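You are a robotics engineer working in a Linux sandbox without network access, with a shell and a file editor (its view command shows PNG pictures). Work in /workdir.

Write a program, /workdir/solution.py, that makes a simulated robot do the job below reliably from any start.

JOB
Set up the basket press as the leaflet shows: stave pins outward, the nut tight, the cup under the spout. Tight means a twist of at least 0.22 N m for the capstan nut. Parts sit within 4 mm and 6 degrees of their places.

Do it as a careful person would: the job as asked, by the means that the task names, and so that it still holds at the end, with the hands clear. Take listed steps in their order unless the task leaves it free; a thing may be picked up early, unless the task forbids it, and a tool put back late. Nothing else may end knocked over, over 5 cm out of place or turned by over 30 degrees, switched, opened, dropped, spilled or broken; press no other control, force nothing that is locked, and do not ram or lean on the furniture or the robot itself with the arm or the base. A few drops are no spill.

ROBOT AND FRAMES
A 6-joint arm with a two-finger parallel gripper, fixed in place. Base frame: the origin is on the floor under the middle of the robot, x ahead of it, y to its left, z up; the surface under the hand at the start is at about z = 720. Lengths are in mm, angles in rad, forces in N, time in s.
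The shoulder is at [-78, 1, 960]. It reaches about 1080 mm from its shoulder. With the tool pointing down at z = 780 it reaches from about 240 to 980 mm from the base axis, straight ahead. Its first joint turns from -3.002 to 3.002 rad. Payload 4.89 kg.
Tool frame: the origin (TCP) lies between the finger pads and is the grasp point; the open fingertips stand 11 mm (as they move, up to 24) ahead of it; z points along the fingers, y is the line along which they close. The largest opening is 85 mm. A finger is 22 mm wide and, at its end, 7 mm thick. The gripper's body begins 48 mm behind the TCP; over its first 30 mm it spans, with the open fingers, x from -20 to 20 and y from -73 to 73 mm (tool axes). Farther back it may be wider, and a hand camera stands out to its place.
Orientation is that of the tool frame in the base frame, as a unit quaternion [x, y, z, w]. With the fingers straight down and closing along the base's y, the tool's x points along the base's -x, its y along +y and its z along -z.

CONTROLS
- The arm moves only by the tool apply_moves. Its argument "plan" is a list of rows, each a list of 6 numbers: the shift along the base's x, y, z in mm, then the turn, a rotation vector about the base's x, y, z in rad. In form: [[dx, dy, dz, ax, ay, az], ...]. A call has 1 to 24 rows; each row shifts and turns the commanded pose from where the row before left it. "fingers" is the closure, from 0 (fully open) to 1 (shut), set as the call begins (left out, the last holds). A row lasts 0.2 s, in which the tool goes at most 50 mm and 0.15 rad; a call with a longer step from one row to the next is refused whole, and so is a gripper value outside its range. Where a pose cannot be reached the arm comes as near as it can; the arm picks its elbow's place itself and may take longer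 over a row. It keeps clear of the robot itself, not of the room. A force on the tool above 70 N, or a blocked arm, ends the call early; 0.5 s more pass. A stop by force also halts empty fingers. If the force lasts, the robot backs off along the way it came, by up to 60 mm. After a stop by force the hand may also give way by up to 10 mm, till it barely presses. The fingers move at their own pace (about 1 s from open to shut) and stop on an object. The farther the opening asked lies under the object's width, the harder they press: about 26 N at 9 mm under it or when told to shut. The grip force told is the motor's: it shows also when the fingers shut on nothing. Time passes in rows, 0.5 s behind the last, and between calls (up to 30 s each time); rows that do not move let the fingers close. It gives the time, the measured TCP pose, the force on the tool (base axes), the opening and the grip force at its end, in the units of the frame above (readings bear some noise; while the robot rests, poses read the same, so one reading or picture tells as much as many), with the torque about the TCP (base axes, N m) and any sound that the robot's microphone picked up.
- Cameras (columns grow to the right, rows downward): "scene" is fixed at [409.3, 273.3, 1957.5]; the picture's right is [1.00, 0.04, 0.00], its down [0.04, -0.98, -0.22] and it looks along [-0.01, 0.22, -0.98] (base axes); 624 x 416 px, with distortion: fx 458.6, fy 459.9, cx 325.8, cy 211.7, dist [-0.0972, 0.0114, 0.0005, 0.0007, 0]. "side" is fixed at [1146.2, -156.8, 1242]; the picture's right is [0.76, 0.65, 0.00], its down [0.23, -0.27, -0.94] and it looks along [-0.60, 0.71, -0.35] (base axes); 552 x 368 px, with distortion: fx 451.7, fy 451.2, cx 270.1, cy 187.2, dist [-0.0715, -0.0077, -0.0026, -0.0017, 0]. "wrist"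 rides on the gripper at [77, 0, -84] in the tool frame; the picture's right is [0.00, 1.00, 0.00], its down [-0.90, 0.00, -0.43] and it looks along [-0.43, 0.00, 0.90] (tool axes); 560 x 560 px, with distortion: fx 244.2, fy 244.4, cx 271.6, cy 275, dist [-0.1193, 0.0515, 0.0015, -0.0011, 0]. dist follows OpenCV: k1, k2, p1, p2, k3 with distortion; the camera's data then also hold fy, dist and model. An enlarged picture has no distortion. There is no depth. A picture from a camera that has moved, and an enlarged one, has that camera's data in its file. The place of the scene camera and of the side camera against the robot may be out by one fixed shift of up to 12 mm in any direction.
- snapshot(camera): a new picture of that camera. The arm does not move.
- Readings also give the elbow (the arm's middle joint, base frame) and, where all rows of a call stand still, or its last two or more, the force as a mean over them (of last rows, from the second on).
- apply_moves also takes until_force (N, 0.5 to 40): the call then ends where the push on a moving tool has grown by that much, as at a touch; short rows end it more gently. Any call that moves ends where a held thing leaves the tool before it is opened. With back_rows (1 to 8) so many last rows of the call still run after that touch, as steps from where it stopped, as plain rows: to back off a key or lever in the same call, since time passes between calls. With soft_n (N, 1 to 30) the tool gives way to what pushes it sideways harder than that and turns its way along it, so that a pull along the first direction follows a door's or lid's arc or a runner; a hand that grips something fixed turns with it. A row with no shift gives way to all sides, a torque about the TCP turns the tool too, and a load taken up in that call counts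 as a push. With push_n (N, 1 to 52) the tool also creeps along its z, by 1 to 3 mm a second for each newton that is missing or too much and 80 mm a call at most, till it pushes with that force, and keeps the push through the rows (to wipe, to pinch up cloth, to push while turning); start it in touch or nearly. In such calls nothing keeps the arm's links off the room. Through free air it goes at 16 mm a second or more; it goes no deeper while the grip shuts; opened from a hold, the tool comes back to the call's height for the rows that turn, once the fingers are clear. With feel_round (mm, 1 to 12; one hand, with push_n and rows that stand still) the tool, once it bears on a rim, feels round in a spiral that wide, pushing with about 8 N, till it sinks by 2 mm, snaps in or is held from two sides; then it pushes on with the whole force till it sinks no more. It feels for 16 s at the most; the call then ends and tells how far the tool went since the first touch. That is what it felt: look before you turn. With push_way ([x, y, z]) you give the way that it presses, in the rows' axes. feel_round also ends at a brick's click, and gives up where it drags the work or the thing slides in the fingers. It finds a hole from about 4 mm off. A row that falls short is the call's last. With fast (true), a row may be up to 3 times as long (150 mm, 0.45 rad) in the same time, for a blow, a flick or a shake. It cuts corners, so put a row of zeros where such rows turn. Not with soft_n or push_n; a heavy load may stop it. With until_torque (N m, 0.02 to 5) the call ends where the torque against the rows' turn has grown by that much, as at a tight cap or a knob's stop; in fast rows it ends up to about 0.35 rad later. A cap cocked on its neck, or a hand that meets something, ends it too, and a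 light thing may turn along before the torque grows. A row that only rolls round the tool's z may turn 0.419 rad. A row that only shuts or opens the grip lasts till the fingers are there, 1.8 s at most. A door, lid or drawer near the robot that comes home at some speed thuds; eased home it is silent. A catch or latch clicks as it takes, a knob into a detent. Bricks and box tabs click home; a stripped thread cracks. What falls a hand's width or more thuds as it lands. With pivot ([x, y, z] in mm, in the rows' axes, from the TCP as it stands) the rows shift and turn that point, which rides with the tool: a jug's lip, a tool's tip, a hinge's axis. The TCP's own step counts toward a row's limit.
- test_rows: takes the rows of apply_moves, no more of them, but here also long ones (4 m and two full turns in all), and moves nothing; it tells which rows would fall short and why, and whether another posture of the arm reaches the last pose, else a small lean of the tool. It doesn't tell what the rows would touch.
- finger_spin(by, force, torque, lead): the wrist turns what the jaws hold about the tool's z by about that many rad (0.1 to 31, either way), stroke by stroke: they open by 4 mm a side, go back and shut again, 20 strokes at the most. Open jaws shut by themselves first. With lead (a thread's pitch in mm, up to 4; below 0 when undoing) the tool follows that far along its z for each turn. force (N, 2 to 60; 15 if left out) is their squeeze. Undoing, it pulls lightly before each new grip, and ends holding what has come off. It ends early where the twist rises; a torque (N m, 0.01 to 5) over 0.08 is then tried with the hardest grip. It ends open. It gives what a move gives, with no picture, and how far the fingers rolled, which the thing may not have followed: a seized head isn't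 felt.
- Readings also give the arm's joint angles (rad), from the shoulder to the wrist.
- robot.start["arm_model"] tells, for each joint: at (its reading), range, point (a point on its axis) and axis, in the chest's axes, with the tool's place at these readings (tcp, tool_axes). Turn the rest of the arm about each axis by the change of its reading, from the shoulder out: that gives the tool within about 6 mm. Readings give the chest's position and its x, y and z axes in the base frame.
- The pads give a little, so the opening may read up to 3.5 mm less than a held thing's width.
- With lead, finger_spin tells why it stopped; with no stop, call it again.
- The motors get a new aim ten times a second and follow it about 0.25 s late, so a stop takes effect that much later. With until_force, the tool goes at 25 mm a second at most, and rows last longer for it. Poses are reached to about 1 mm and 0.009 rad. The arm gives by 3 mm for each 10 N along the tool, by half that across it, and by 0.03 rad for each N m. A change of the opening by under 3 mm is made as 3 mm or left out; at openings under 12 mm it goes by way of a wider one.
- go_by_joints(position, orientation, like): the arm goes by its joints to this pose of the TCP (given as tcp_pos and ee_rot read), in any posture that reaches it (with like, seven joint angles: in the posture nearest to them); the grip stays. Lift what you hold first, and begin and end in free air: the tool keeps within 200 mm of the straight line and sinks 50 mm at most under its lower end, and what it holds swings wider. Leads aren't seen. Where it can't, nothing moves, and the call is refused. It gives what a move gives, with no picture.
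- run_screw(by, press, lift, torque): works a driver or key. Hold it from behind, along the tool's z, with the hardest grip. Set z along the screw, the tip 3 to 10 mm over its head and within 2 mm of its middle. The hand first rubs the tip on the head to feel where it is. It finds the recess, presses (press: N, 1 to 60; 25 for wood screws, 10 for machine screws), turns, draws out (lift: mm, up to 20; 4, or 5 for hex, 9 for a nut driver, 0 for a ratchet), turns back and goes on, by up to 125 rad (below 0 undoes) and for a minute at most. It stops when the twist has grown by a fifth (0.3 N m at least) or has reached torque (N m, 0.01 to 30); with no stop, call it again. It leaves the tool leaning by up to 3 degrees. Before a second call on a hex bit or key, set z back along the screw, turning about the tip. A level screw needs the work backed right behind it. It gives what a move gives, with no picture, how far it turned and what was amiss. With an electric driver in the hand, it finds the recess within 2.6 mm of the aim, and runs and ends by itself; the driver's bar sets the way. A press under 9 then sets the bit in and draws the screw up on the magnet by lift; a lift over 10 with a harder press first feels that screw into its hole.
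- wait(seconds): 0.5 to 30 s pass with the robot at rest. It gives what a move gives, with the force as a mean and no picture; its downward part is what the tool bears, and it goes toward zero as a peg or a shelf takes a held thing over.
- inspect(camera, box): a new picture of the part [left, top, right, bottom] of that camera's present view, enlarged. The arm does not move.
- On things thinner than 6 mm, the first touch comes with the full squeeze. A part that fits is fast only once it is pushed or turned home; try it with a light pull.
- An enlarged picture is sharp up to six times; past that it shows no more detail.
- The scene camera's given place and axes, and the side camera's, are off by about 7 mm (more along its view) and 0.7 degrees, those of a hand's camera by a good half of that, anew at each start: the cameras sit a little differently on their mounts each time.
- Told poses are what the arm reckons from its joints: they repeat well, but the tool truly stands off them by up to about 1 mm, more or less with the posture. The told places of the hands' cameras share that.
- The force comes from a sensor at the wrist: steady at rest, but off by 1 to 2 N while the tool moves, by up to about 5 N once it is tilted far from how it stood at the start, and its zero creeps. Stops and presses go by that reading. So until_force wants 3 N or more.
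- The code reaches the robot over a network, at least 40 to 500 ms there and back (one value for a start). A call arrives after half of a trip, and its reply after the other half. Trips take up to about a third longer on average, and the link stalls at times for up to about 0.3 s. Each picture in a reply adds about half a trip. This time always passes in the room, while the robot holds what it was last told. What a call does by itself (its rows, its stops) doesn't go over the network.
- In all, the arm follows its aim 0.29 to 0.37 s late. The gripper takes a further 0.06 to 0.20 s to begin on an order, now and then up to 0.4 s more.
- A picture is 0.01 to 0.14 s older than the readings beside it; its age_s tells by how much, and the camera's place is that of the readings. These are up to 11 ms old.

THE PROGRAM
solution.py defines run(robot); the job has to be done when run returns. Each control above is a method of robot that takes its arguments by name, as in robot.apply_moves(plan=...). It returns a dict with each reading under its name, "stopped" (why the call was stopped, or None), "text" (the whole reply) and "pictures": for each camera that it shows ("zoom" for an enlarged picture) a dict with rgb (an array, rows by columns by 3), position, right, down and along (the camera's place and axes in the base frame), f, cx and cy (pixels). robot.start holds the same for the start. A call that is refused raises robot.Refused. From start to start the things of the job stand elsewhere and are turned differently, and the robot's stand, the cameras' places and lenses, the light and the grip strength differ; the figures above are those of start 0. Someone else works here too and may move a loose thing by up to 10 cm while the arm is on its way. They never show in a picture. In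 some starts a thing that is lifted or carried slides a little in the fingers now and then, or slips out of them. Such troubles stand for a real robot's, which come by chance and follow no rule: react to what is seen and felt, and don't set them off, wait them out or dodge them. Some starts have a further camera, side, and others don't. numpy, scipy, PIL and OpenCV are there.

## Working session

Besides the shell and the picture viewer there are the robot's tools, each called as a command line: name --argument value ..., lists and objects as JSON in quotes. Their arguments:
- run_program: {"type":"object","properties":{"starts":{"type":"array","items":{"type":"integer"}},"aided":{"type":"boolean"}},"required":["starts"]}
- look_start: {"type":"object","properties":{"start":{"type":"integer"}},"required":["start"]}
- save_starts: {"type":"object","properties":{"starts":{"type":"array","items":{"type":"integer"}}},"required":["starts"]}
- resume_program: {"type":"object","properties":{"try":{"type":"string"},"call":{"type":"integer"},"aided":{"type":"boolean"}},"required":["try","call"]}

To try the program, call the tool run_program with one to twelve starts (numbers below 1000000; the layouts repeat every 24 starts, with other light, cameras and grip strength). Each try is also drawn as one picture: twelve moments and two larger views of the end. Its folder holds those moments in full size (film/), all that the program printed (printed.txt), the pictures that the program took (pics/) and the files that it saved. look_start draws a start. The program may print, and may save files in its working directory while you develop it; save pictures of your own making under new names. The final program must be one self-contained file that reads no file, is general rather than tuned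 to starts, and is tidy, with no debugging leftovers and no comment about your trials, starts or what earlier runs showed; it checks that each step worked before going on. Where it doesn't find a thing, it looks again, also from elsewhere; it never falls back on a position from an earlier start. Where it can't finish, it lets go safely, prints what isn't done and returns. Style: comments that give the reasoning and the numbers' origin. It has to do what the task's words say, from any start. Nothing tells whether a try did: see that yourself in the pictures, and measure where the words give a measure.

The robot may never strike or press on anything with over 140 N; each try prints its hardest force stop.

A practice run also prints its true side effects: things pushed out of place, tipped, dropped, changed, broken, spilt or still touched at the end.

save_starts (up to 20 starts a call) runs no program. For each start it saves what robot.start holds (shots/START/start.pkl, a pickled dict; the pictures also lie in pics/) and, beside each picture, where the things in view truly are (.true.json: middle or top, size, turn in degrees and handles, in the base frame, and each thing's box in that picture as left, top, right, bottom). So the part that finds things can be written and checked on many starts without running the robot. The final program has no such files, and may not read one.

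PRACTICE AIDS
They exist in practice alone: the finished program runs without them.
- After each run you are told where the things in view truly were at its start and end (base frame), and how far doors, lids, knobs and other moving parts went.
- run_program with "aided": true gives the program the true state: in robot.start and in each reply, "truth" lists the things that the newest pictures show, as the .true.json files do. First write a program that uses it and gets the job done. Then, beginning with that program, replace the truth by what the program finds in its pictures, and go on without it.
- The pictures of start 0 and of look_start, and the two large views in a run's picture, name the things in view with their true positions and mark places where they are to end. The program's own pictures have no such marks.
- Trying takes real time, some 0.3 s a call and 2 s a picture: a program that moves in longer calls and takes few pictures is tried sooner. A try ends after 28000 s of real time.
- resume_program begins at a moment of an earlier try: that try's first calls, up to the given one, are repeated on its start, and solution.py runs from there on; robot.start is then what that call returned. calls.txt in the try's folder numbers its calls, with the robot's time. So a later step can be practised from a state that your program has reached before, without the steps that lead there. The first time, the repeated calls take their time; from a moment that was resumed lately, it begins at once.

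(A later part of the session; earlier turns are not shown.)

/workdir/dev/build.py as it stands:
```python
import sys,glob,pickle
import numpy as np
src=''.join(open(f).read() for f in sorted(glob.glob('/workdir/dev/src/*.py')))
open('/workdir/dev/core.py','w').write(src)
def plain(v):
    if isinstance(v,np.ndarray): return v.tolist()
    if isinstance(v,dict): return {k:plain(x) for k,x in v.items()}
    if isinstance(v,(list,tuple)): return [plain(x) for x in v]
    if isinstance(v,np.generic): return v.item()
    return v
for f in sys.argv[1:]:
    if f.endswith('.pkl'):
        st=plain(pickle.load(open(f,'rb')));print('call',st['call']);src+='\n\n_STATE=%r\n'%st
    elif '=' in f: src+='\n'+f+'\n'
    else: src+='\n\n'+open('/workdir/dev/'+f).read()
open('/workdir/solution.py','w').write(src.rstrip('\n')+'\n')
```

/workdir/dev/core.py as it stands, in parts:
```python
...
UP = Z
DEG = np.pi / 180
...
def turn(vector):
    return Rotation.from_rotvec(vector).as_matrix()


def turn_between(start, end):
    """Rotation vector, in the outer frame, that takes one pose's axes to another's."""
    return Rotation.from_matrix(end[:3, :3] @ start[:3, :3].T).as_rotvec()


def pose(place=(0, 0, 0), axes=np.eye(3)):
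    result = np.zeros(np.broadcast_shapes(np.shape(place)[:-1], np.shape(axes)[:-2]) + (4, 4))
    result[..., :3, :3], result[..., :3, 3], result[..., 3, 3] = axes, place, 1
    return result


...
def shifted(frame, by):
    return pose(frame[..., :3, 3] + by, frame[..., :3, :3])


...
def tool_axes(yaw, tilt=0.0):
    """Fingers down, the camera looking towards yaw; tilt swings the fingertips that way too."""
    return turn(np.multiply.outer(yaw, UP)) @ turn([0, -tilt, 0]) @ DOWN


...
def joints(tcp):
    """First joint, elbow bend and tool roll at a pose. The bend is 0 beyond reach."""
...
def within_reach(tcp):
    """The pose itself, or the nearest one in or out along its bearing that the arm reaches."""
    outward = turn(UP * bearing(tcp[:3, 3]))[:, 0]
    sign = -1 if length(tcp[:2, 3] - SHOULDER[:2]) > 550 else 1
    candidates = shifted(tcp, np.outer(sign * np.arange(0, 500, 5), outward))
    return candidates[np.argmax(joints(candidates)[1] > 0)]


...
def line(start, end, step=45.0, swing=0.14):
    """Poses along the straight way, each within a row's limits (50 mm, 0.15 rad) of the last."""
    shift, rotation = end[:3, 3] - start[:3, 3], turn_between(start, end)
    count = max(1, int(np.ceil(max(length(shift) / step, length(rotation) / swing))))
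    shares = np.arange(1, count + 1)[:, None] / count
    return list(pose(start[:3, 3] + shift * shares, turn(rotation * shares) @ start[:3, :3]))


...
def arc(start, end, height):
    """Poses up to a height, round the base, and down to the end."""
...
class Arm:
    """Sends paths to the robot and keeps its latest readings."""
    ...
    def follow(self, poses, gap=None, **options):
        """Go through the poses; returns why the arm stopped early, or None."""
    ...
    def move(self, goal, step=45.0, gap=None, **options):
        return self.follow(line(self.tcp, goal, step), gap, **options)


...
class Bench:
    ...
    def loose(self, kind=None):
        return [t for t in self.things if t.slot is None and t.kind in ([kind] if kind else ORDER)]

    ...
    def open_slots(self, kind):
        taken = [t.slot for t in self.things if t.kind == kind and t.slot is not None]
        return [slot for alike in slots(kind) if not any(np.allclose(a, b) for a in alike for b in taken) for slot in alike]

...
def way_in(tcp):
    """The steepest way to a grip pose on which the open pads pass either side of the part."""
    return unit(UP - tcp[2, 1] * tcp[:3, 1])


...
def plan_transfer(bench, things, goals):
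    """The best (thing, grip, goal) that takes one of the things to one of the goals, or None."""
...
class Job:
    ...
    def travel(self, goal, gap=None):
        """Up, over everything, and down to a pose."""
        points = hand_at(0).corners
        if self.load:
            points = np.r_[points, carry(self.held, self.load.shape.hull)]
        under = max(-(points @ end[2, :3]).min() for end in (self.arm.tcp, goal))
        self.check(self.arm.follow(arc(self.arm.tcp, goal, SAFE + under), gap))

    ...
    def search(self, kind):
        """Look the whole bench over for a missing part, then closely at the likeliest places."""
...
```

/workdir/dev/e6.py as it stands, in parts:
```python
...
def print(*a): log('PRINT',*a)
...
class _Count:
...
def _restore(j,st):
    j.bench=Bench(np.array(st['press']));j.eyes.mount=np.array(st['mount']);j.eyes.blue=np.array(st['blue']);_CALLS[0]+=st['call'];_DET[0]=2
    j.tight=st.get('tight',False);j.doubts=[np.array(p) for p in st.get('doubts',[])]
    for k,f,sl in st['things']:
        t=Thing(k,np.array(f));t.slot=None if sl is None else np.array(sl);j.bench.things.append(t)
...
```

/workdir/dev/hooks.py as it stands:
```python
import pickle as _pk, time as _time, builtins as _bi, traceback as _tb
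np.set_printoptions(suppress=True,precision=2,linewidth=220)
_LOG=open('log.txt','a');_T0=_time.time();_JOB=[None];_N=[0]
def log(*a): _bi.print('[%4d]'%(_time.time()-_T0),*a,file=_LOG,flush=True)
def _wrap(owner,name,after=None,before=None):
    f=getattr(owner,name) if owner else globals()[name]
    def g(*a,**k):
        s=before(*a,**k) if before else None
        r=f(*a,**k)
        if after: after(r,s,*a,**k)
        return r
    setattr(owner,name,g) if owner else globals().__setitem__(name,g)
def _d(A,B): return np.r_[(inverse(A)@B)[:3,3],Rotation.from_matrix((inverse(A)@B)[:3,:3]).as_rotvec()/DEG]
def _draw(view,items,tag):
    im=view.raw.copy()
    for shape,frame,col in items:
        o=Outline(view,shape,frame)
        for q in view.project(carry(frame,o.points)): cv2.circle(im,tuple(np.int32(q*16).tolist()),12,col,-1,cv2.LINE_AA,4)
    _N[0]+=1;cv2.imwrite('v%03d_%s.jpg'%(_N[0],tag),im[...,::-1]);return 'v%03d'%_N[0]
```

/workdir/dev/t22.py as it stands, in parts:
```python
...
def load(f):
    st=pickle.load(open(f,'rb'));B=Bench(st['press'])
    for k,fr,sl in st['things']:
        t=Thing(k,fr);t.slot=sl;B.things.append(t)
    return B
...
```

```bash
cd /workdir/runs; for s in 12 15 16; do echo == $s; grep -an "PRINT\|DRAG\|SEARCH\|SETDOWN" 020_start$s/log.txt | cut -c1-130 | head -12; done
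```

```text
== 12
174:[ 874] PRINT Trying again: the hand met something on its way.
176:[ 878]   SETDOWN [-550.   20.    0.] tilt 0 call 360
178:[ 886] PRINT Trying again: the hoop has left the fingers.
188:[ 989] SEARCH call 392
243:[1307] PRINT Trying again: the hand met something on its way.
248:[1339] PRINT Trying again: the hand met something on its way.
253:[1368] PRINT Trying again: the hand met something on its way.
258:[1397] PRINT Trying again: the hand met something on its way.
263:[1426] PRINT Trying again: the hand met something on its way.
268:[1455] PRINT Trying again: the hand met something on its way.
273:[1483] PRINT Trying again: the hand met something on its way.
278:[1510] PRINT Trying again: the hand met something on its way.
== 15
174:[ 792] PRINT Trying again: the hoop has left the fingers.
182:[ 856] PRINT Trying again: the hoop has left the fingers.
212:[ 992] PRINT Trying again: the fingers closed to 0.0 mm on the plate.
219:[1030] PRINT Trying again: the fingers closed to 0.0 mm on the plate.
226:[1066] PRINT Trying again: the fingers closed to 0.0 mm on the plate.
233:[1102] PRINT Trying again: the fingers closed to 0.0 mm on the plate.
240:[1140] PRINT Trying again: the fingers closed to 0.0 mm on the plate.
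247:[1175] PRINT Trying again: the fingers closed to 0.0 mm on the plate.
254:[1211] PRINT Trying again: the fingers closed to 0.0 mm on the plate.
261:[1247] PRINT Trying again: the fingers closed to 0.0 mm on the plate.
268:[1286] PRINT Trying again: the fingers closed to 0.0 mm on the plate.
275:[1321] PRINT Trying again: the fingers closed to 0.0 mm on the plate.
== 16
114:[ 685] PRINT Trying again: the stave has left the fingers.
145:[ 819]   SETDOWN [-190. -145.    0.] tilt 0 call 317
167:[ 897] DRAG stave True
174:[ 944]   SETDOWN [-190. -145.    0.] tilt 0 call 378
184:[ 984] DRAG stave True
191:[1029] DRAG stave True
196:[1091] DRAG stave True
203:[1138] DRAG stave True
208:[1190] DRAG stave True
213:[1242] DRAG stave True
218:[1297] DRAG stave True
225:[1349] DRAG stave True
```

```bash
cd /workdir/runs; sed -n 170,222p 020_start15/log.txt | cut -c1-175
```

```text
[ 778]    fit hoop moved [ 0.54 -0.11  0.    0.    0.    0.46] score 0.64 v049
[ 784]      rows t=578 3 0 {} -> [210.57  34.18  27.1 ] F [-0.33 -0.76  0.67] T [0.31, -0.18, 0.04] gap 13.9 
[ 787]   INSERT [  0.   -0.  144.2] 0 call 357
[ 792]      rows t=583 24 None {} -> [  9.14 153.46  90.2 ] F [-0.3 -1.2  0.2] T [0.19, -0.07, 0.02] gap 0.0 stopped in row 14: the held thing left the tool; the commanded pos
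[ 792] PRINT Trying again: the hoop has left the fingers.
[ 792] REVIEW [ 99.35 164.68  72.53] call 358
[ 834]    seek hoop [132.68 156.92  16.19] tilt 5 score 0.71 v050
[ 834] STEP hoop call 375 t 625.3
[ 834] PICK hoop [132.68 156.92  16.19] tilt 5 lean 5 pad [-91.   0.  12.] w 12.4 28.4 call 375
[ 850]      rows t=650 3 0 {} -> [222.61 170.87  32.4 ] F [-0.24 -0.68  0.82] T [0.14, 0.11, 0.02] gap 13.9 
[ 853]   INSERT [  0.   -0.  144.2] 0 call 382
[ 856]      rows t=654 24 None {} -> [200.21 130.91 193.4 ] F [-0.5 -0.4 -0.1] T [0.09, -0.07, 0.04] gap 0.0 stopped in row 10: the held thing left the tool; the commanded pos
[ 856] PRINT Trying again: the hoop has left the fingers.
[ 856] REVIEW [109.9  138.68 175.27] call 383
[ 893]    seek hoop [138.42 165.41  15.99] tilt 5 score 0.70 v051
[ 893] STEP hoop call 399 t 686.9
[ 894] PICK hoop [138.42 165.41  15.99] tilt 5 lean 5 pad [-91.   0.  12.] w 12.4 28.4 call 399
[ 909]      rows t=712 3 0 {} -> [225.35 193.71  31.2 ] F [-0.04 -0.65  0.53] T [0.16, 0.03, -0.01] gap 13.9 
[ 911]   INSERT [  0.   -0.  144.2] 0 call 406
[ 924]    load SLID [ -0.3    0.06 -10.36   0.01   6.45  -0.13] v052
[ 928]    load ok [ 0.   -0.11  0.    0.01  0.   -0.03] v053
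[ 929]    press [ 0.15 -0.09 -0.03]
[ 931]    lower 28.3 F [-0.1 -0.9 -1.6]
[ 936]      rows t=732 17 None {'until_force': 4} -> [-94.82  -0.8  171.  ] F [ 0.2 -0.8 -1.9] T [0.28, -0.12, 0.02] gap 13.9 stopped in row 17: touch
[ 936]    lower 0.3 F [ 0.2 -0.8 -1.9]
[ 940]    fit hoop moved [-1.27 -0.81  0.   -0.    0.   -0.11] score 0.72 v054
[ 940] STEP plate call 420 t 735.7
[ 943] PICK plate [ 254.83 -130.98   14.05] tilt 0 lean 15 pad [20.78 28.15 26.9 ] w 15.5 31.5 call 420
[ 949]    fit plate moved [-0.48 -0.19  0.   -0.   -0.    0.09] score 0.84 v055
[ 955]      rows t=754 3 0 {} -> [ 277.39 -141.86   40.8 ] F [-0.41 -1.   -0.15] T [0.13, -0.07, 0.08] gap 15.8 
[ 957]   INSERT [  0.  -0. 140.] 180 call 429
[ 965]    load ok [-0.18  0.44  0.03 -0.06 -0.   -0.37] v056
[ 970]    load ok [ 0.    0.04 -0.04  0.07  0.    0.01] v057
[ 972]    press [-0.11  0.12  0.03]
[ 974]    lower 6.5 F [ 0.4 -0.7  0.3]
[ 976]      rows t=772 6 None {'until_force': 4} -> [-25.3  -27.57 180.9 ] F [ 0.5 -0.5  1.5] T [0.16, 0.0, -0.01] gap 15.8 stopped in row 6: touch
[ 976]    lower 0.1 F [ 0.5 -0.5  1.5]
[ 980]    fit plate moved [ 0.73 -0.35  0.   -0.   -0.    0.13] score 0.84 v058
[ 980] STEP plate call 444 t 776.6
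[ 982] PICK plate [ 484.03 -126.07   14.05] tilt 0 lean 15 pad [-20.78  28.15  26.9 ] w 15.5 31.5 call 444
[ 986]    fit plate moved [ 0.36  0.25 -0.   -0.    0.   -0.05] score 0.86 v059
[ 989]      rows t=787 3 0 {} -> [ 491.72 -150.19  283.7 ] F [ 0.13 -1.27  0.64] T [0.18, 0.04, 0.07] gap 0.0 
[ 992] PRINT Trying again: the fingers closed to 0.0 mm on the plate.
[ 992] REVIEW [ 483.75 -125.7    14.05] call 453
[1018]    seek plate [ 483.94 -125.89   14.05] tilt 0 score 0.81 v060
[1018] STEP plate call 468 t 815.2
[1019] PICK plate [ 483.94 -125.89   14.05] tilt 0 lean 15 pad [-20.78  28.15  26.9 ] w 15.5 31.5 call 468
[1023]    fit plate moved [-0.01  0.07 -0.   -0.    0.   -0.03] score 0.87 v061
[1026]      rows t=827 3 0 {} -> [ 491.15 -149.76  283.  ] F [-0.02 -1.04  0.49] T [0.15, 0.02, 0.09] gap 0.0 
[1030] PRINT Trying again: the fingers closed to 0.0 mm on the plate.
[1030] REVIEW [ 483.87 -125.88   14.05] call 477
[1054]    seek plate [ 483.92 -125.93   14.05] tilt 0 score 0.82 v062
[1054] STEP plate call 492 t 855.8
```

```bash
cd /workdir/runs; sed -n 166,192p 020_start12/log.txt | cut -c1-260; echo ...; sed -n 232,250p 020_start12/log.txt | cut -c1-260
```

```text
[ 847]    lower -0.1 F [ 1.1 -0.1  0.1]
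[ 851]    fit stave moved [-0.26  0.07  0.    0.    0.   -0.27] score 0.62 v048
[ 851] STEP hoop call 348 t 591.1
[ 852] PICK hoop [452.99  77.32   9.1 ] tilt 0 lean 22 pad [-93.3    0.    17.54] w 12.4 28.4 call 348
[ 856]    fit hoop moved [1.   0.04 0.   0.   0.   0.32] score 0.55 v049
[ 863]      rows t=605 3 0 {} -> [448.07 -20.16  30.8 ] F [ 0.22 -0.43  0.79] T [0.13, 0.1, 0.02] gap 14.1 
[ 865]   INSERT [  0.    0.  144.2] 180 call 356
[ 874]      rows t=614 5 None {} -> [107.48  22.48 268.7 ] F [2.7 1.1 4.9] T [0.12, -0.38, -0.03] gap 14.4 stops so far: 1, the hardest at 83 N | stopped in row 5: the force on the tool passed its limit at 83 N (the readings are from after the stop); the comma
[ 874] PRINT Trying again: the hand met something on its way.
[ 878]    load SLID [-12.36   0.21 -31.52  -0.08  20.99  -0.02] v050
[ 878]   SETDOWN [-550.   20.    0.] tilt 0 call 360
[ 886]      rows t=621 24 None {} -> [-209.43   11.55  158.  ] F [ 0.6 -0.5  0.5] T [0.1, 0.09, 0.04] gap 0.0 stops so far: 1, the hardest at 83 N | stopped in row 20: the held thing left the tool; the commanded pose is now the measured one
[ 886] PRINT Trying again: the hoop has left the fingers.
[ 886] REVIEW [-251.5    76.49   87.86] call 361
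[ 921]    seek hoop [-277.29   68.29   71.49] tilt 59 score 0.10 v051
[ 921] REVIEW [107.48  22.48 268.7 ] call 376
[ 954]    doubted [('stave', [0.0, -67.0, 121.0], np.float64(0.14)), ('stave', [-0.0, 67.0, 121.0], np.float64(0.11)), ('plate', [234.0, 134.0, 14.0], np.float64(0.0))]
[ 959]    seek stave [ 81.89 116.19  14.25] tilt 90 score 0.37 v052
[ 970]    seek hoop [119.24 164.84  70.69] tilt 48 score 0.00 v053
[ 973]    seek plate [ 79.78 126.43  14.05] tilt 0 score 0.72 v054
[ 978]    seek stave [ -95.21 -113.03   75.48] tilt 90 score 0.41 v055
[ 989]    seek hoop [ 93.34 167.44  69.21] tilt 48 score 0.20 v056
[ 989] SEARCH call 392
[1056]    cand hoop [ 464.02 -159.51    9.1 ] score 0.19
[1058]    cand hoop [ 6.88 10.68  9.1 ] score 0.17
[1059]    cand hoop [-299.85   82.87    9.1 ] score 0.01
[1061]    cand hoop [-26.02  -1.     9.1 ] score 0.26
...
[1183]    seek hoop [765.19 151.1   -4.57] tilt 39 score -3.66 v081
[1183] REVIEW [793.72 219.72 114.27] call 448
[1215]    seek stave [1020.13  199.2   215.15] tilt 116 score 0.00 v082
[1224]    seek hoop [1133.15  187.13  236.17] tilt 14 score 0.00 v083
[1224] REVIEW [  0.95  69.6  122.71] call 464
[1270]    seek stave [  1.18  69.79 121.96] tilt 4 score 0.61 v084
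[1283]    seek hoop [-53.33  -3.05 138.48] tilt 36 score 0.62 v085
[1287]    seek stave [  1.19  69.81 121.92] tilt 4 score 0.66 v086
[1287] STEP stave call 480 t 905.7
[1288] PICK hoop [-53.33  -3.05 138.48] tilt 36 lean 36 pad [91.  0. 12.] w 12.4 28.4 call 480
[1307]      rows t=937 3 None {'until_force': 5} -> [-135.82   14.81  117.4 ] F [ 0.6  0.8 -0.3] T [-0.01, 0.11, -0.05] gap 28.5 stops so far: 1, the hardest at 83 N | stopped in row 3: touch
[1307] PRINT Trying again: the hand met something on its way.
[1307] REVIEW [-135.82   14.81  117.4 ] call 483
[1331] STEP stave call 497 t 960.4
[1332] PICK hoop [-53.    -3.18 138.12] tilt 37 lean 37 pad [91.  0. 12.] w 12.4 28.4 call 497
[1339]      rows t=972 3 None {'until_force': 5} -> [-136.25   13.82  117.4 ] F [ 0.7  1.7 -1.1] T [-0.15, 0.12, -0.08] gap 27.9 stops so far: 1, the hardest at 83 N | stopped in row 3: touch
[1339] PRINT Trying again: the hand met something on its way.
[1339] REVIEW [-136.25   13.82  117.4 ] call 500
[1360] STEP stave call 514 t 995.2
```

```bash
cd /workdir/runs; for d in 017_start0 019_start* 020_start*; do grep -a -A7 "PICK hoop" $d/log.txt | grep -a "PICK hoop\|load \|left the\|limit" | head -4 | cut -c8-125 | sed "s/^/$d /; s/ w 12.4.*//; s/rows.*stopped/STOP/" ; done | cut -c1-130 | head -70
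```

```text
017_start0 PICK hoop [400.73  17.93   9.1 ] tilt 0 lean 15 pad [-91.78   0.    14.9 ]
017_start0    load ok [-0.    0.39 -0.   -0.04  0.    0.25] v053
017_start0    load ok [-0.   -0.38 -0.    0.19 -0.    0.02] v054
019_start1 PICK hoop [409.76  20.53   9.1 ] tilt 0 lean 15 pad [91.78  0.   14.9 ]
019_start1    load ok [-0.78 -0.13  0.81  0.07 -0.28 -0.1 ] v059
019_start1    load ok [ 0.    0.64 -0.   -0.29 -0.   -0.44] v060
019_start2 PICK hoop [361.72 207.88   9.1 ] tilt 0 lean 0 pad [-91.   0.  12.]
019_start2    load ok [-0.01  1.05  0.    0.22  0.    0.5 ] v058
019_start2    load ok [ 0.   -0.25 -0.   -0.25  0.   -0.33] v059
019_start4 PICK hoop [430.43 146.63   9.1 ] tilt 0 lean 15 pad [-91.78   0.    14.9 ]
019_start4    load ok [-0.   -0.59  0.    0.35 -0.   -0.56] v050
019_start4    load SLID [ 1.28 -0.99 -5.11  0.12  2.91 -0.5 ] v051
019_start5 PICK hoop [363.13 129.62   9.1 ] tilt 0 lean 0 pad [-91.   0.  12.]
019_start5    load SLID [ 1.41 -0.18  0.38 -0.03  0.08  0.04] v055
019_start5    load ok [ 0.    0.26  0.   -0.01  0.    0.01] v056
019_start7 PICK hoop [505.31  -0.56   9.1 ] tilt 0 lean 0 pad [91.  0. 12.]
019_start7    load ok [-0.   -0.18 -0.    0.5  -0.   -0.19] v071
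019_start7    load ok [ 0.   -0.22  0.    0.34  0.    0.12] v072
020_start1 PICK hoop [409.88  20.31   9.1 ] tilt 0 lean 15 pad [91.78  0.   14.9 ]
020_start1    load ok [ 0.   -0.1  -0.    0.04  0.    0.02] v058
020_start1    load ok [ 0.    0.56 -0.   -0.21  0.   -0.39] v059
020_start10 PICK hoop [440.13  13.74   9.1 ] tilt 0 lean 15 pad [-91.78   0.    14.9 ]
020_start10    load SLID [-0.03 -0.43 -1.47 -0.13  1.31  0.2 ] v080
020_start10    load ok [ 0.    0.46  0.    0.08  0.   -0.26] v081
020_start12 PICK hoop [452.99  77.32   9.1 ] tilt 0 lean 22 pad [-93.3    0.    17.54]
020_start12      rows t=614 5 None {} -> [107.48  22.48 268.7 ] F [2.7 1.1 4.9] T [0.12, -0.38, -0.03] gap 14.4 stops so far: 1, t
020_start12    load SLID [-12.36   0.21 -31.52  -0.08  20.99  -0.02] v050
020_start12 PICK hoop [-53.33  -3.05 138.48] tilt 36 lean 36 pad [91.  0. 12.]
020_start13 PICK hoop [489.25  -8.68   9.1 ] tilt 0 lean 0 pad [-91.   0.  12.]
020_start13    load SLID [ 3.82 -0.47  1.9   0.09 -2.67 -0.17] v055
020_start13    load ok [-0.   -0.12 -0.    0.04 -0.   -0.08] v056
020_start14 PICK hoop [418.2  134.44   9.1 ] tilt 0 lean 0 pad [ 0. 77. 12.] w 2.5 18.5 call 430
020_start14    load SLID [ 1.35  0.53 -3.48  0.69  0.17  1.27] v057
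020_start14 PICK hoop [320.67  19.33   9.1 ] tilt 0 lean 0 pad [-91.   0.  12.]
020_start14    load ok [-0.   -0.2   0.    0.09 -0.   -0.14] v060
020_start15 PICK hoop [300.12  45.85   9.1 ] tilt 0 lean 0 pad [-91.   0.  12.]
020_start15      STOP in row 1
020_start15 PRINT Trying again: the hoop has left the fingers.
020_start15 PICK hoop [132.68 156.92  16.19] tilt 5 lean 5 pad [-91.   0.  12.]
020_start16 PICK hoop [399.34  77.3    9.1 ] tilt 0 lean 30 pad [52.33 56.57 17.2 ] w 2.5 18.5 call 651
020_start16    load SLID [-1.06  0.66  0.18 -0.09  0.1  -0.9 ] v072
020_start16 PICK hoop [-550.05   64.59    9.1 ] tilt 0 lean 0 pad [-91.   0.  12.]
020_start16      rows t=1468 13 None {} -> [-135.31   57.02  263.1 ] F [-1.4  4.2  0.3] T [0.49, 0.07, 0.01] gap 16.8 stops so far
020_start3 PICK hoop [315.86  59.08   9.1 ] tilt 0 lean 7 pad [91.39  0.   14.97]
020_start3    load ok [ 0.   -0.51 -0.    0.15  0.    0.3 ] v050
020_start3    load SLID [-1.45 -0.24  2.73  0.12  1.36  0.2 ] v051
020_start6 PICK hoop [358.06  87.91   9.1 ] tilt 0 lean 23 pad [93.3   0.   17.54]
020_start6    load ok [-0.    0.08  0.    0.07  0.    0.15] v055
020_start6    load ok [ 0.    0.22 -0.    0.05 -0.   -0.02] v056
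020_start8 PICK hoop [350.87  91.75   9.1 ] tilt 0 lean 0 pad [-91.   0.  12.]
020_start8    load ok [-0.    0.59 -0.   -0.03 -0.    0.12] v050
020_start8    load ok [ 0.    0.34  0.    0.27 -0.    0.04] v051
```

```bash
cd /workdir/runs; python3 -c "
import cv2,glob,numpy as np
f=[glob.glob('020_start12/v%03d*'%i)[0] for i in (50,54,85)]+[glob.glob('020_start15/v%03d*'%i)[0] for i in (59,)]+sorted(glob.glob('020_start15/film/*'))[-3:-2]+sorted(glob.glob('020_start12/film/*'))[-1:]
print(f)
ims=[cv2.resize(cv2.imread(x),(500,500)) for x in f]
cv2.imwrite('/tmp/a.png',np.vstack([np.hstack(ims[:3]),np.hstack(ims[3:])]))"
```

```text
['020_start12/v050_held.jpg', '020_start12/v054_seek.jpg', '020_start12/v085_seek.jpg', '020_start15/v059_plate.jpg', '020_start15/film/09_1354s.png', '020_start12/film/11_1884s.png']
```

View /tmp/a.png

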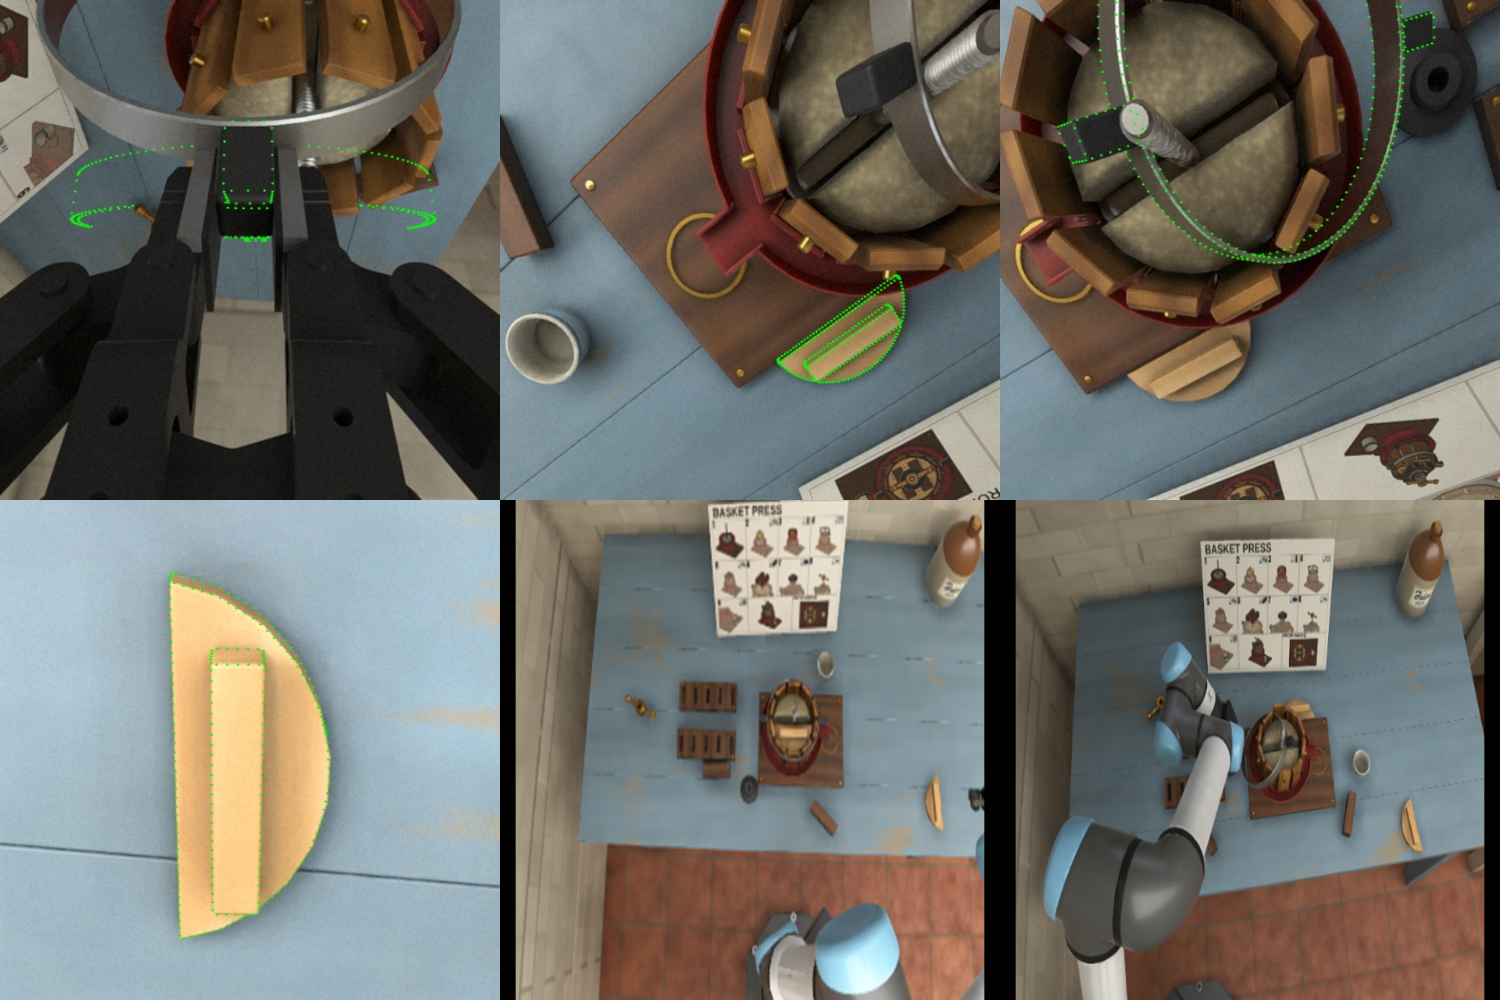

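```bash
cd /workdir/dev; cat > e11.py <<'EOF'
def run(robot):
    j=Job(_Count(robot));_restore(j,_STATE)
    B=j.bench;t=B.loose('plate')[0]
    th,grip,g=plan_transfer(B,[t],[B.press@s for s in B.open_slots('plate')])
    goal=th.frame@grip.local
    top=shifted(goal,50*way_in(goal)+60*UP)
    log('goal',goal,joints(goal),joints(top))
    j.travel(top,grip.wide)
    log(j.arm.reply['text']);log(j.arm.tcp)
    rows=[np.r_[b[:3,3]-a[:3,3],turn_between(a,b)].tolist() for a,b in [(j.arm.tcp,shifted(goal,30*UP))]]
    log(robot.test_rows(plan=rows)['text'])
    j.arm.move(shifted(goal,30*UP));log(j.arm.reply['text'])
EOF
python3 build.py hooks.py e6.py ../runs/020_start15/state_0468_plate.pkl e11.py
```

```text
call 468
```

run_program --starts '[15]'

```text
start 15: the program ran to its end; ended at 6 s after 3 calls; force stops 0; side effects: none; picture: runs/021_start15/film.png
truly, at the start (base frame, mm): press stave middle [716.0, 77.0, 769.0], turned -58.0 degrees; press stave middle [853.0, -241.0, 769.0], turned -32.0 degrees; press stave middle [456.0, -137.0, 769.0], turned 76.0 degrees; press stave middle [611.0, -499.0, 769.0], turned 158.0 degrees; press stave middle [581.0, -541.0, 769.0], turned -20.0 degrees; press stave middle [657.0, -249.0, 769.0], turned 163.0 degrees; press stave middle [817.0, -131.0, 769.0], turned 43.0 degrees; press stave middle [679.0, -387.0, 769.0], turned -163.0 degrees; press stave middle [678.0, -459.0, 769.0], turned 53.0 degrees; press stave middle [385.0, -245.0, 769.0], turned 124.0 degrees; steel hoop middle [301.0, -626.0, 729.0], turned -128.0 degrees; pulp bag middle [629.0, -23.0, 745.0], turned -63.0 degrees; half plate middle [208.0, -469.0, 734.0], turned -146.0 degrees; pressing block middle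 [597.0, -156.0, 735.0], turned -42.0 degrees; pulp bag middle [528.0, -91.0, 745.0], turned 145.0 degrees; half plate middle [50.0, -635.0, 734.0], turned -40.0 degrees
truly, at the end (base frame, mm): press stave middle [716.0, 77.0, 769.0], turned -58.0 degrees; press stave middle [853.0, -241.0, 769.0], turned -32.0 degrees; press stave middle [456.0, -137.0, 769.0], turned 76.0 degrees; press stave middle [611.0, -499.0, 769.0], turned 158.0 degrees; press stave middle [581.0, -541.0, 769.0], turned -20.0 degrees; press stave middle [657.0, -249.0, 769.0], turned 163.0 degrees; press stave middle [817.0, -131.0, 769.0], turned 43.0 degrees; press stave middle [679.0, -387.0, 769.0], turned -163.0 degrees; press stave middle [678.0, -459.0, 769.0], turned 53.0 degrees; press stave middle [385.0, -245.0, 769.0], turned 124.0 degrees; steel hoop middle [301.0, -626.0, 729.0], turned -128.0 degrees; pulp bag middle [629.0, -23.0, 745.0], turned -63.0 degrees; half plate middle [208.0, -469.0, 734.0], turned -146.0 degrees; pressing block middle [597.0, -156.0, 735.0], turned -42.0 degrees; pulp bag middle [528.0, -91.0, 745.0], turned 145.0 degrees; half plate middle [50.0, -635.0, 734.0], turned -40.0 degrees
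```

```bash
cd /workdir/runs; cut -c1-420 021_start15/log.txt; python3 -c "
import pickle
st=pickle.load(open('../shots/15/start.pkl','rb'))
for j in st['arm_model']['joints'] if isinstance(st['arm_model'],dict) and 'joints' in st['arm_model'] else [st['arm_model']]: print(j)
print(st['joint angles'])"
```

```text
[   2] goal [[  -0.74    0.65    0.2    27.46]
 [   0.62    0.76   -0.17 -622.83]
 [  -0.26   -0.     -0.97  761.  ]
 [   0.      0.      0.      1.  ]] (np.float64(-1.93790581454002), np.float64(1.907312831022193), np.float64(-1.2258195091918271)) (np.float64(-1.9379058145392472), np.float64(1.8511719746739097), np.float64(-1.225819509191033))
[   4] t: 5.1
tcp_pos: [27.6, -622.6, 1001.2]
ee_rot: [0.341, 0.931, -0.044, 0.123]
force: [0.0, -0.3, 0.2]
torque: [0.04, 0.03, 0.02]
finger_gap: 31.4
grip_force: 0.0
joint angles: [-1.937, 0.258, 0.0, 1.689, 2.035, 1.323, -1.227]
elbow: [28.0, -104.0, 1371.0]
out of reach, approached as far as the arm can: row 8 (row 8: the arm would meet the robot's body; short by 18.0 mm and 0.0 rad)
joints allow a turn about the tool's z of: [4.189, -1.745]
chest position: [-0.1, 0.0, 960.0]
chest axes: [[1.0, -0.0001, 0.0], [0.0001, 1.0, 0.0], [0.0, 0.0, 1.0]]
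[   4] [[  -0.74    0.65    0.2    27.6 ]
 [   0.62    0.76   -0.17 -622.6 ]
 [  -0.26    0.     -0.97 1001.2 ]
 [   0.      0.      0.      1.  ]]
[   5] would fall short: row 1 (row 1: the arm would meet the robot's body; short by 210.0 mm and 0.0 rad; another posture of the arm reaches the last pose)
[   5] t: 6.1
tcp_pos: [27.6, -622.7, 1001.2]
ee_rot: [0.34, 0.931, -0.045, 0.123]
force: [0.0, -0.2, 0.2]
torque: [0.03, 0.01, 0.03]
finger_gap: 31.4
grip_force: 0.1
joint angles: [-1.937, 0.258, 0.0, 1.689, 2.035, 1.323, -1.227]
elbow: [28.0, -104.0, 1371.0]
out of reach, approached as far as the arm can: row 1 (row 1: the arm would meet the robot's body; short by 42.0 mm and 0.0 rad)
joints allow a turn about the tool's z of: [4.189, -1.745]
chest position: [-0.1, 0.0, 960.0]
chest axes: [[1.0, 0.0, 0.0], [0.0, 1.0, 0.0], [0.0, 0.0, 1.0]]
{'at': [-1.68599, 0.02321, 0.0, 1.73329, 1.75632, 1.57115, -1.68634], 'range': [[-2.96706, 2.96706], [-1.65806, 1.95477], [0.0, 0.0], [0.03491, 2.86234], [-1.15192, 4.76475], [-2.96706, 2.96706], [-3.05433, 3.05433]], 'point': [[60.0, 0.0, 0.0], [197.1, -15.9, 0.0], [197.1, -15.9, 0.0], [65.8, -10.6, 424.9], [21.5, -393.3, 352.5], [147.7, -407.9, 352.5], [136.1, -507.2, 252.5]], 'axis': [[0.0, 0.0, 1.0], [0.9934, -0.115, 0.0], [0.0, 0.0, 0.0], [0.9934, -0.115, 0.0], [-0.9934, 0.115, 0.0], [0.115, 0.9934, 0.0001], [-0.0004, 0.0001, -1.0]], 'slides': [False, False, False, False, False, False, False], 'tcp': [136.1, -507.2, 110.5], 'tool_axes': [[-1.0, -0.0004, 0.0004], [-0.0004, 1.0, 0.0001], [-0.0004, 0.0001, -1.0]]}
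[-1.686, 0.023, 0.0, 1.733, 1.756, 1.571, -1.686]
```

```bash
cd /workdir/dev; cat > e12.py <<'EOF'
def run(robot):
    import re
    arm=Arm(robot)
    for b0 in (-60,60):
      top=pose((60+560*np.cos(b0*DEG),560*np.sin(b0*DEG),1150),tool_axes(b0*DEG))
      arm.follow(arc(arm.tcp,top,1150))
      for b in np.arange(70,171,10)*np.sign(b0):
        out=[]
        for r in (330,450,600,750,880):
          for tilt in (0,):
            goal=pose((60+r*np.cos(b*DEG),r*np.sin(b*DEG),740),tool_axes(b*DEG,tilt*DEG))
            bs=np.linspace(b0,b,7)[1:]*DEG
            way=[pose((60+560*np.cos(a),560*np.sin(a),1150),tool_axes(a)) for a in bs]
            way+=[within_reach(shifted(goal,z*UP)) for z in (400,300,200,150,100,50,0)]
            rows=[np.r_[q[:3,3]-p[:3,3],turn_between(p,q)].tolist() for p,q in zip([arm.tcp]+way,way)]
            try: t=robot.test_rows(plan=rows)['text']
            except robot.Refused as e: t='REF '+str(e)
            m=re.search(r'row (\d+): ([^;]*); short by ([\d.]+)',t)
            out.append('r%d J%.2f %s'%(r,joints(goal)[0],(m.group(1),m.group(2)[-12:],m.group(3)) if m else t[:12]))
        log(b,' | '.join(out))
EOF
python3 build.py hooks.py e6.py e12.py
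```

```text
(no output)
```

run_program --starts '[12]'

```text
start 12: the program ran to its end; ended at 20 s after 113 calls; force stops 0; side effects: none; picture: runs/022_start12/film.png
truly, at the start (base frame, mm): press stave middle [470.0, 77.0, 769.0], turned -165.0 degrees; press stave middle [392.0, 446.0, 769.0], turned -94.0 degrees; press stave middle [677.0, 427.0, 769.0], turned -126.0 degrees; press stave middle [357.0, 280.0, 769.0], turned -1.0 degrees; press stave middle [437.0, 626.0, 769.0], turned 120.0 degrees; press stave middle [496.0, 428.0, 769.0], turned -44.0 degrees; press stave middle [468.0, 529.0, 769.0], turned -150.0 degrees; press stave middle [333.0, 527.0, 769.0], turned 77.0 degrees; press stave middle [753.0, 328.0, 769.0], turned 159.0 degrees; press stave middle [400.0, 581.0, 769.0], turned -32.0 degrees; steel hoop middle [1075.0, -103.0, 729.0], turned -139.0 degrees; pulp bag middle [304.0, 388.0, 745.0], turned -124.0 degrees; half plate middle [960.0, 92.0, 734.0], turned -67.0 degrees; pressing block middle [440.0, 254.0, 735.0], turned 168.0 degrees; pulp bag middle [529.0, 202.0, 745.0], turned -143.0 degrees; half plate middle [873.0, -252.0, 734.0], turned 52.0 degrees
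truly, at the end (base frame, mm): press stave middle [470.0, 77.0, 769.0], turned -165.0 degrees; press stave middle [392.0, 446.0, 769.0], turned -94.0 degrees; press stave middle [677.0, 427.0, 769.0], turned -126.0 degrees; press stave middle [357.0, 280.0, 769.0], turned -1.0 degrees; press stave middle [437.0, 626.0, 769.0], turned 120.0 degrees; press stave middle [496.0, 428.0, 769.0], turned -44.0 degrees; press stave middle [468.0, 529.0, 769.0], turned -150.0 degrees; press stave middle [333.0, 527.0, 769.0], turned 77.0 degrees; press stave middle [753.0, 328.0, 769.0], turned 159.0 degrees; press stave middle [400.0, 581.0, 769.0], turned -32.0 degrees; steel hoop middle [1075.0, -103.0, 729.0], turned -139.0 degrees; pulp bag middle [304.0, 388.0, 745.0], turned -124.0 degrees; half plate middle [960.0, 92.0, 734.0], turned -67.0 degrees; pressing block middle [440.0, 254.0, 735.0], turned 168.0 degrees; pulp bag middle [529.0, 202.0, 745.0], turned -143.0 degrees; half plate middle [873.0, -252.0, 734.0], turned 52.0 degrees
```

```bash
cd /workdir/runs; cut -c7-260 022_start12/log.txt
```

```text
 -70 r330 J-1.64 every row is | r450 J-1.52 every row is | r600 J-1.45 every row is | r750 J-1.40 every row is | r880 J-1.37 every row is
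 -80 r330 J-1.81 every row is | r450 J-1.70 every row is | r600 J-1.62 every row is | r750 J-1.58 every row is | r880 J-1.55 every row is
 -90 r330 J-1.99 ('7', "robot's body", '99.0') | r450 J-1.87 every row is | r600 J-1.80 every row is | r750 J-1.75 every row is | r880 J-1.72 every row is
 -100 r330 J-2.16 ('7', "robot's body", '200.0') | r450 J-2.05 ('7', "robot's body", '81.0') | r600 J-1.97 ('8', "robot's body", '41.0') | r750 J-1.92 ('7', "robot's body", '147.0') | r880 J-1.90 ('7', "robot's body", '202.0')
 -110 r330 J-2.34 ('5', "robot's body", '10.0') | r450 J-2.22 ('5', "robot's body", '10.0') | r600 J-2.15 ('5', "robot's body", '10.0') | r750 J-2.10 ('5', "robot's body", '10.0') | r880 J-2.07 ('5', "robot's body", '10.0')
 -120 r330 J-2.51 ('5', "robot's body", '92.0') | r450 J-2.40 ('5', "robot's body", '92.0') | r600 J-2.32 ('5', "robot's body", '92.0') | r750 J-2.27 ('5', "robot's body", '92.0') | r880 J-2.25 ('5', "robot's body", '92.0')
 -130 r330 J-2.69 ('4', "robot's body", '59.0') | r450 J-2.57 ('4', "robot's body", '59.0') | r600 J-2.49 ('4', "robot's body", '59.0') | r750 J-2.45 ('4', "robot's body", '59.0') | r880 J-2.42 ('4', "robot's body", '59.0')
 -140 r330 J-2.86 ('4', "robot's body", '125.0') | r450 J-2.75 ('4', "robot's body", '125.0') | r600 J-2.67 ('4', "robot's body", '125.0') | r750 J-2.62 ('4', "robot's body", '125.0') | r880 J-2.60 ('4', "robot's body", '125.0')
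 -150 r330 J-3.04 ('3', "robot's body", '44.0') | r450 J-2.92 ('3', "robot's body", '44.0') | r600 J-2.84 ('3', "robot's body", '44.0') | r750 J-2.80 ('3', "robot's body", '44.0') | r880 J-2.77 ('3', "robot's body", '44.0')
 -160 r330 J3.07 ('3', "robot's body", '93.0') | r450 J-3.09 ('3', "robot's body", '93.0') | r600 J-3.02 ('3', "robot's body", '93.0') | r750 J-2.97 ('3', "robot's body", '93.0') | r880 J-2.95 ('3', "robot's body", '93.0')
 -170 r330 J2.90 ('3', "robot's body", '141.0') | r450 J3.01 ('3', "robot's body", '141.0') | r600 J3.09 ('3', "robot's body", '141.0') | r750 J3.14 ('3', "robot's body", '141.0') | r880 J-3.12 ('3', "robot's body", '141.0')
 70 r330 J0.80 ('7', "robot's body", '66.0') | r450 J0.92 every row is | r600 J1.00 every row is | r750 J1.04 every row is | r880 J1.07 every row is
 80 r330 J0.98 ('7', "robot's body", '71.0') | r450 J1.09 every row is | r600 J1.17 every row is | r750 J1.22 every row is | r880 J1.24 every row is
 90 r330 J1.15 ('7', "robot's body", '71.0') | r450 J1.27 every row is | r600 J1.35 every row is | r750 J1.39 every row is | r880 J1.42 every row is
 100 r330 J1.33 ('7', "robot's body", '95.0') | r450 J1.44 every row is | r600 J1.52 every row is | r750 J1.57 every row is | r880 J1.59 every row is
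 110 r330 J1.50 ('7', "robot's body", '119.0') | r450 J1.62 every row is | r600 J1.69 every row is | r750 J1.74 every row is | r880 J1.77 every row is
 120 r330 J1.68 ('7', "robot's body", '150.0') | r450 J1.79 ('7', "robot's body", '29.0') | r600 J1.87 every row is | r750 J1.91 every row is | r880 J1.94 every row is
 130 r330 J1.85 ('7', "robot's body", '181.0') | r450 J1.97 ('7', "robot's body", '61.0') | r600 J2.04 every row is | r750 J2.09 every row is | r880 J2.12 every row is
 140 r330 J2.03 ('6', "robot's body", '28.0') | r450 J2.14 ('6', "robot's body", '28.0') | r600 J2.22 ('6', "robot's body", '28.0') | r750 J2.26 ('6', "robot's body", '28.0') | r880 J2.29 ('6', "robot's body", '28.0')
 150 r330 J2.20 ('6', "robot's body", '125.0') | r450 J2.32 ('6', "robot's body", '125.0') | r600 J2.39 ('6', "robot's body", '125.0') | r750 J2.44 ('6', "robot's body", '125.0') | r880 J2.47 ('6', "robot's body", '125.0')
 160 r330 J2.37 ('5', "robot's body", '62.0') | r450 J2.49 ('5', "robot's body", '62.0') | r600 J2.57 ('5', "robot's body", '62.0') | r750 J2.61 ('5', "robot's body", '62.0') | r880 J2.64 ('5', "robot's body", '62.0')
 170 r330 J2.55 ('5', "robot's body", '142.0') | r450 J2.66 ('5', "robot's body", '142.0') | r600 J2.74 ('5', "robot's body", '142.0') | r750 J2.79 ('5', "robot's body", '142.0') | r880 J2.81 ('5', "robot's body", '142.0')
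```

```bash
cd /workdir/dev; cat > e12.py <<'EOF'
def run(robot):
    import re
    arm=Arm(robot);rng=np.random.default_rng(1);data=[]
    for b0 in (0,-50,-85,-50,40,80,110):
      top=pose((60+640*np.cos(b0*DEG),640*np.sin(b0*DEG),1060),tool_axes(b0*DEG))
      arm.follow(arc(arm.tcp,top,1060));log(b0,arm.tcp[:3,3],top[:3,3])
      for n in range(130):
            b=(b0+rng.uniform(-35,35))*DEG;r=rng.uniform(200,900) if rng.random()<.5 else rng.uniform(200,450);z=rng.uniform(740,1200)
            axes=turn(rng.normal(0,.25,3)*(1,1,0))@tool_axes(b+rng.uniform(-1.5,1.5))
            goal=pose((60+r*np.cos(b),r*np.sin(b),z),axes)
            mid=pose((*arm.tcp[:2,3],z),arm.tcp[:3,:3]) if rng.random()<.5 else arm.tcp
            way=line(arm.tcp,mid,200)+line(mid,goal,200,.6)
            rows=[np.r_[q[:3,3]-p[:3,3],turn_between(p,q)].tolist() for p,q in zip([arm.tcp]+way,way)]
            try: t=robot.test_rows(plan=rows)['text']
            except robot.Refused as e: t='REF '+str(e)
            data.append((np.array([arm.tcp]+way),t))
    _pk.dump(data,open('body.pkl','wb'))
EOF
python3 build.py hooks.py e6.py e12.py
```

```text
(no output)
```

run_program --starts '[12]'

```text
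start 12: the program crashed; ended at 82 s after 788 calls; force stops 1, the hardest at 114 N; side effects: none; picture: runs/023_start12/film.png
truly, at the start (base frame, mm): press stave middle [470.0, 77.0, 769.0], turned -165.0 degrees; press stave middle [392.0, 446.0, 769.0], turned -94.0 degrees; press stave middle [677.0, 427.0, 769.0], turned -126.0 degrees; press stave middle [357.0, 280.0, 769.0], turned -1.0 degrees; press stave middle [437.0, 626.0, 769.0], turned 120.0 degrees; press stave middle [496.0, 428.0, 769.0], turned -44.0 degrees; press stave middle [468.0, 529.0, 769.0], turned -150.0 degrees; press stave middle [333.0, 527.0, 769.0], turned 77.0 degrees; press stave middle [753.0, 328.0, 769.0], turned 159.0 degrees; press stave middle [400.0, 581.0, 769.0], turned -32.0 degrees; steel hoop middle [1075.0, -103.0, 729.0], turned -139.0 degrees; pulp bag middle [304.0, 388.0, 745.0], turned -124.0 degrees; half plate middle [960.0, 92.0, 734.0], turned -67.0 degrees; pressing block middle [440.0, 254.0, 735.0], turned 168.0 degrees; pulp bag middle [529.0, 202.0, 745.0], turned -143.0 degrees; half plate middle [873.0, -252.0, 734.0], turned 52.0 degrees
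truly, at the end (base frame, mm): press stave middle [470.0, 77.0, 769.0], turned -165.0 degrees; press stave middle [392.0, 446.0, 769.0], turned -94.0 degrees; press stave middle [677.0, 427.0, 769.0], turned -126.0 degrees; press stave middle [357.0, 280.0, 769.0], turned -1.0 degrees; press stave middle [437.0, 626.0, 769.0], turned 120.0 degrees; press stave middle [496.0, 428.0, 769.0], turned -44.0 degrees; press stave middle [468.0, 529.0, 769.0], turned -150.0 degrees; press stave middle [333.0, 527.0, 769.0], turned 77.0 degrees; press stave middle [753.0, 328.0, 769.0], turned 159.0 degrees; press stave middle [400.0, 581.0, 769.0], turned -32.0 degrees; steel hoop middle [1075.0, -103.0, 729.0], turned -139.0 degrees; pulp bag middle [304.0, 388.0, 745.0], turned -124.0 degrees; half plate middle [960.0, 92.0, 734.0], turned -67.0 degrees; pressing block middle [440.0, 254.0, 735.0], turned 168.0 degrees; pulp bag middle [529.0, 202.0, 745.0], turned -143.0 degrees; half plate middle [873.0, -252.0, 734.0], turned 52.0 degrees
Traceback (most recent call last):
  File "solution.py", line 2255, in run
    arm.follow(arc(arm.tcp,top,1060));log(b0,arm.tcp[:3,3],top[:3,3])
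    ~~~~~~~~~~^^^^^^^^^^^^^^^^^^^^^^^
  File "solution.py", line 469, in follow
    stopped, gap = self.rows(plan, gap, **options), None
                   ~~~~~~~~~^^^^^^^^^^^^^^^^^^^^^^
  File "solution.py", line 2161, in g
    if after: after(r,s,*a,**k)
              ~~~~~^^^^^^^^^^^^
  File "solution.py", line 2178, in _rows
    log('     rows t=%.0f'%r['t'],len(plan),gap,k,'->',carry(inverse(_JOB[0].bench.press),arm.tcp[:3,3]) if _JOB[0].bench else arm.tcp[:3,3],'F',arm.force,'T',np.round(arm.torque,3).tolist(),'gap',arm.gap,' | '.join(extra).replace('the force on the tool changed by as much as was asked; the commanded pose now lies on the row\'s line, as far along as the tool got','touch')[:260])
                                                                                                            ^^^^^^^^^^^^^
AttributeError: 'NoneType' object has no attribute 'bench'
```

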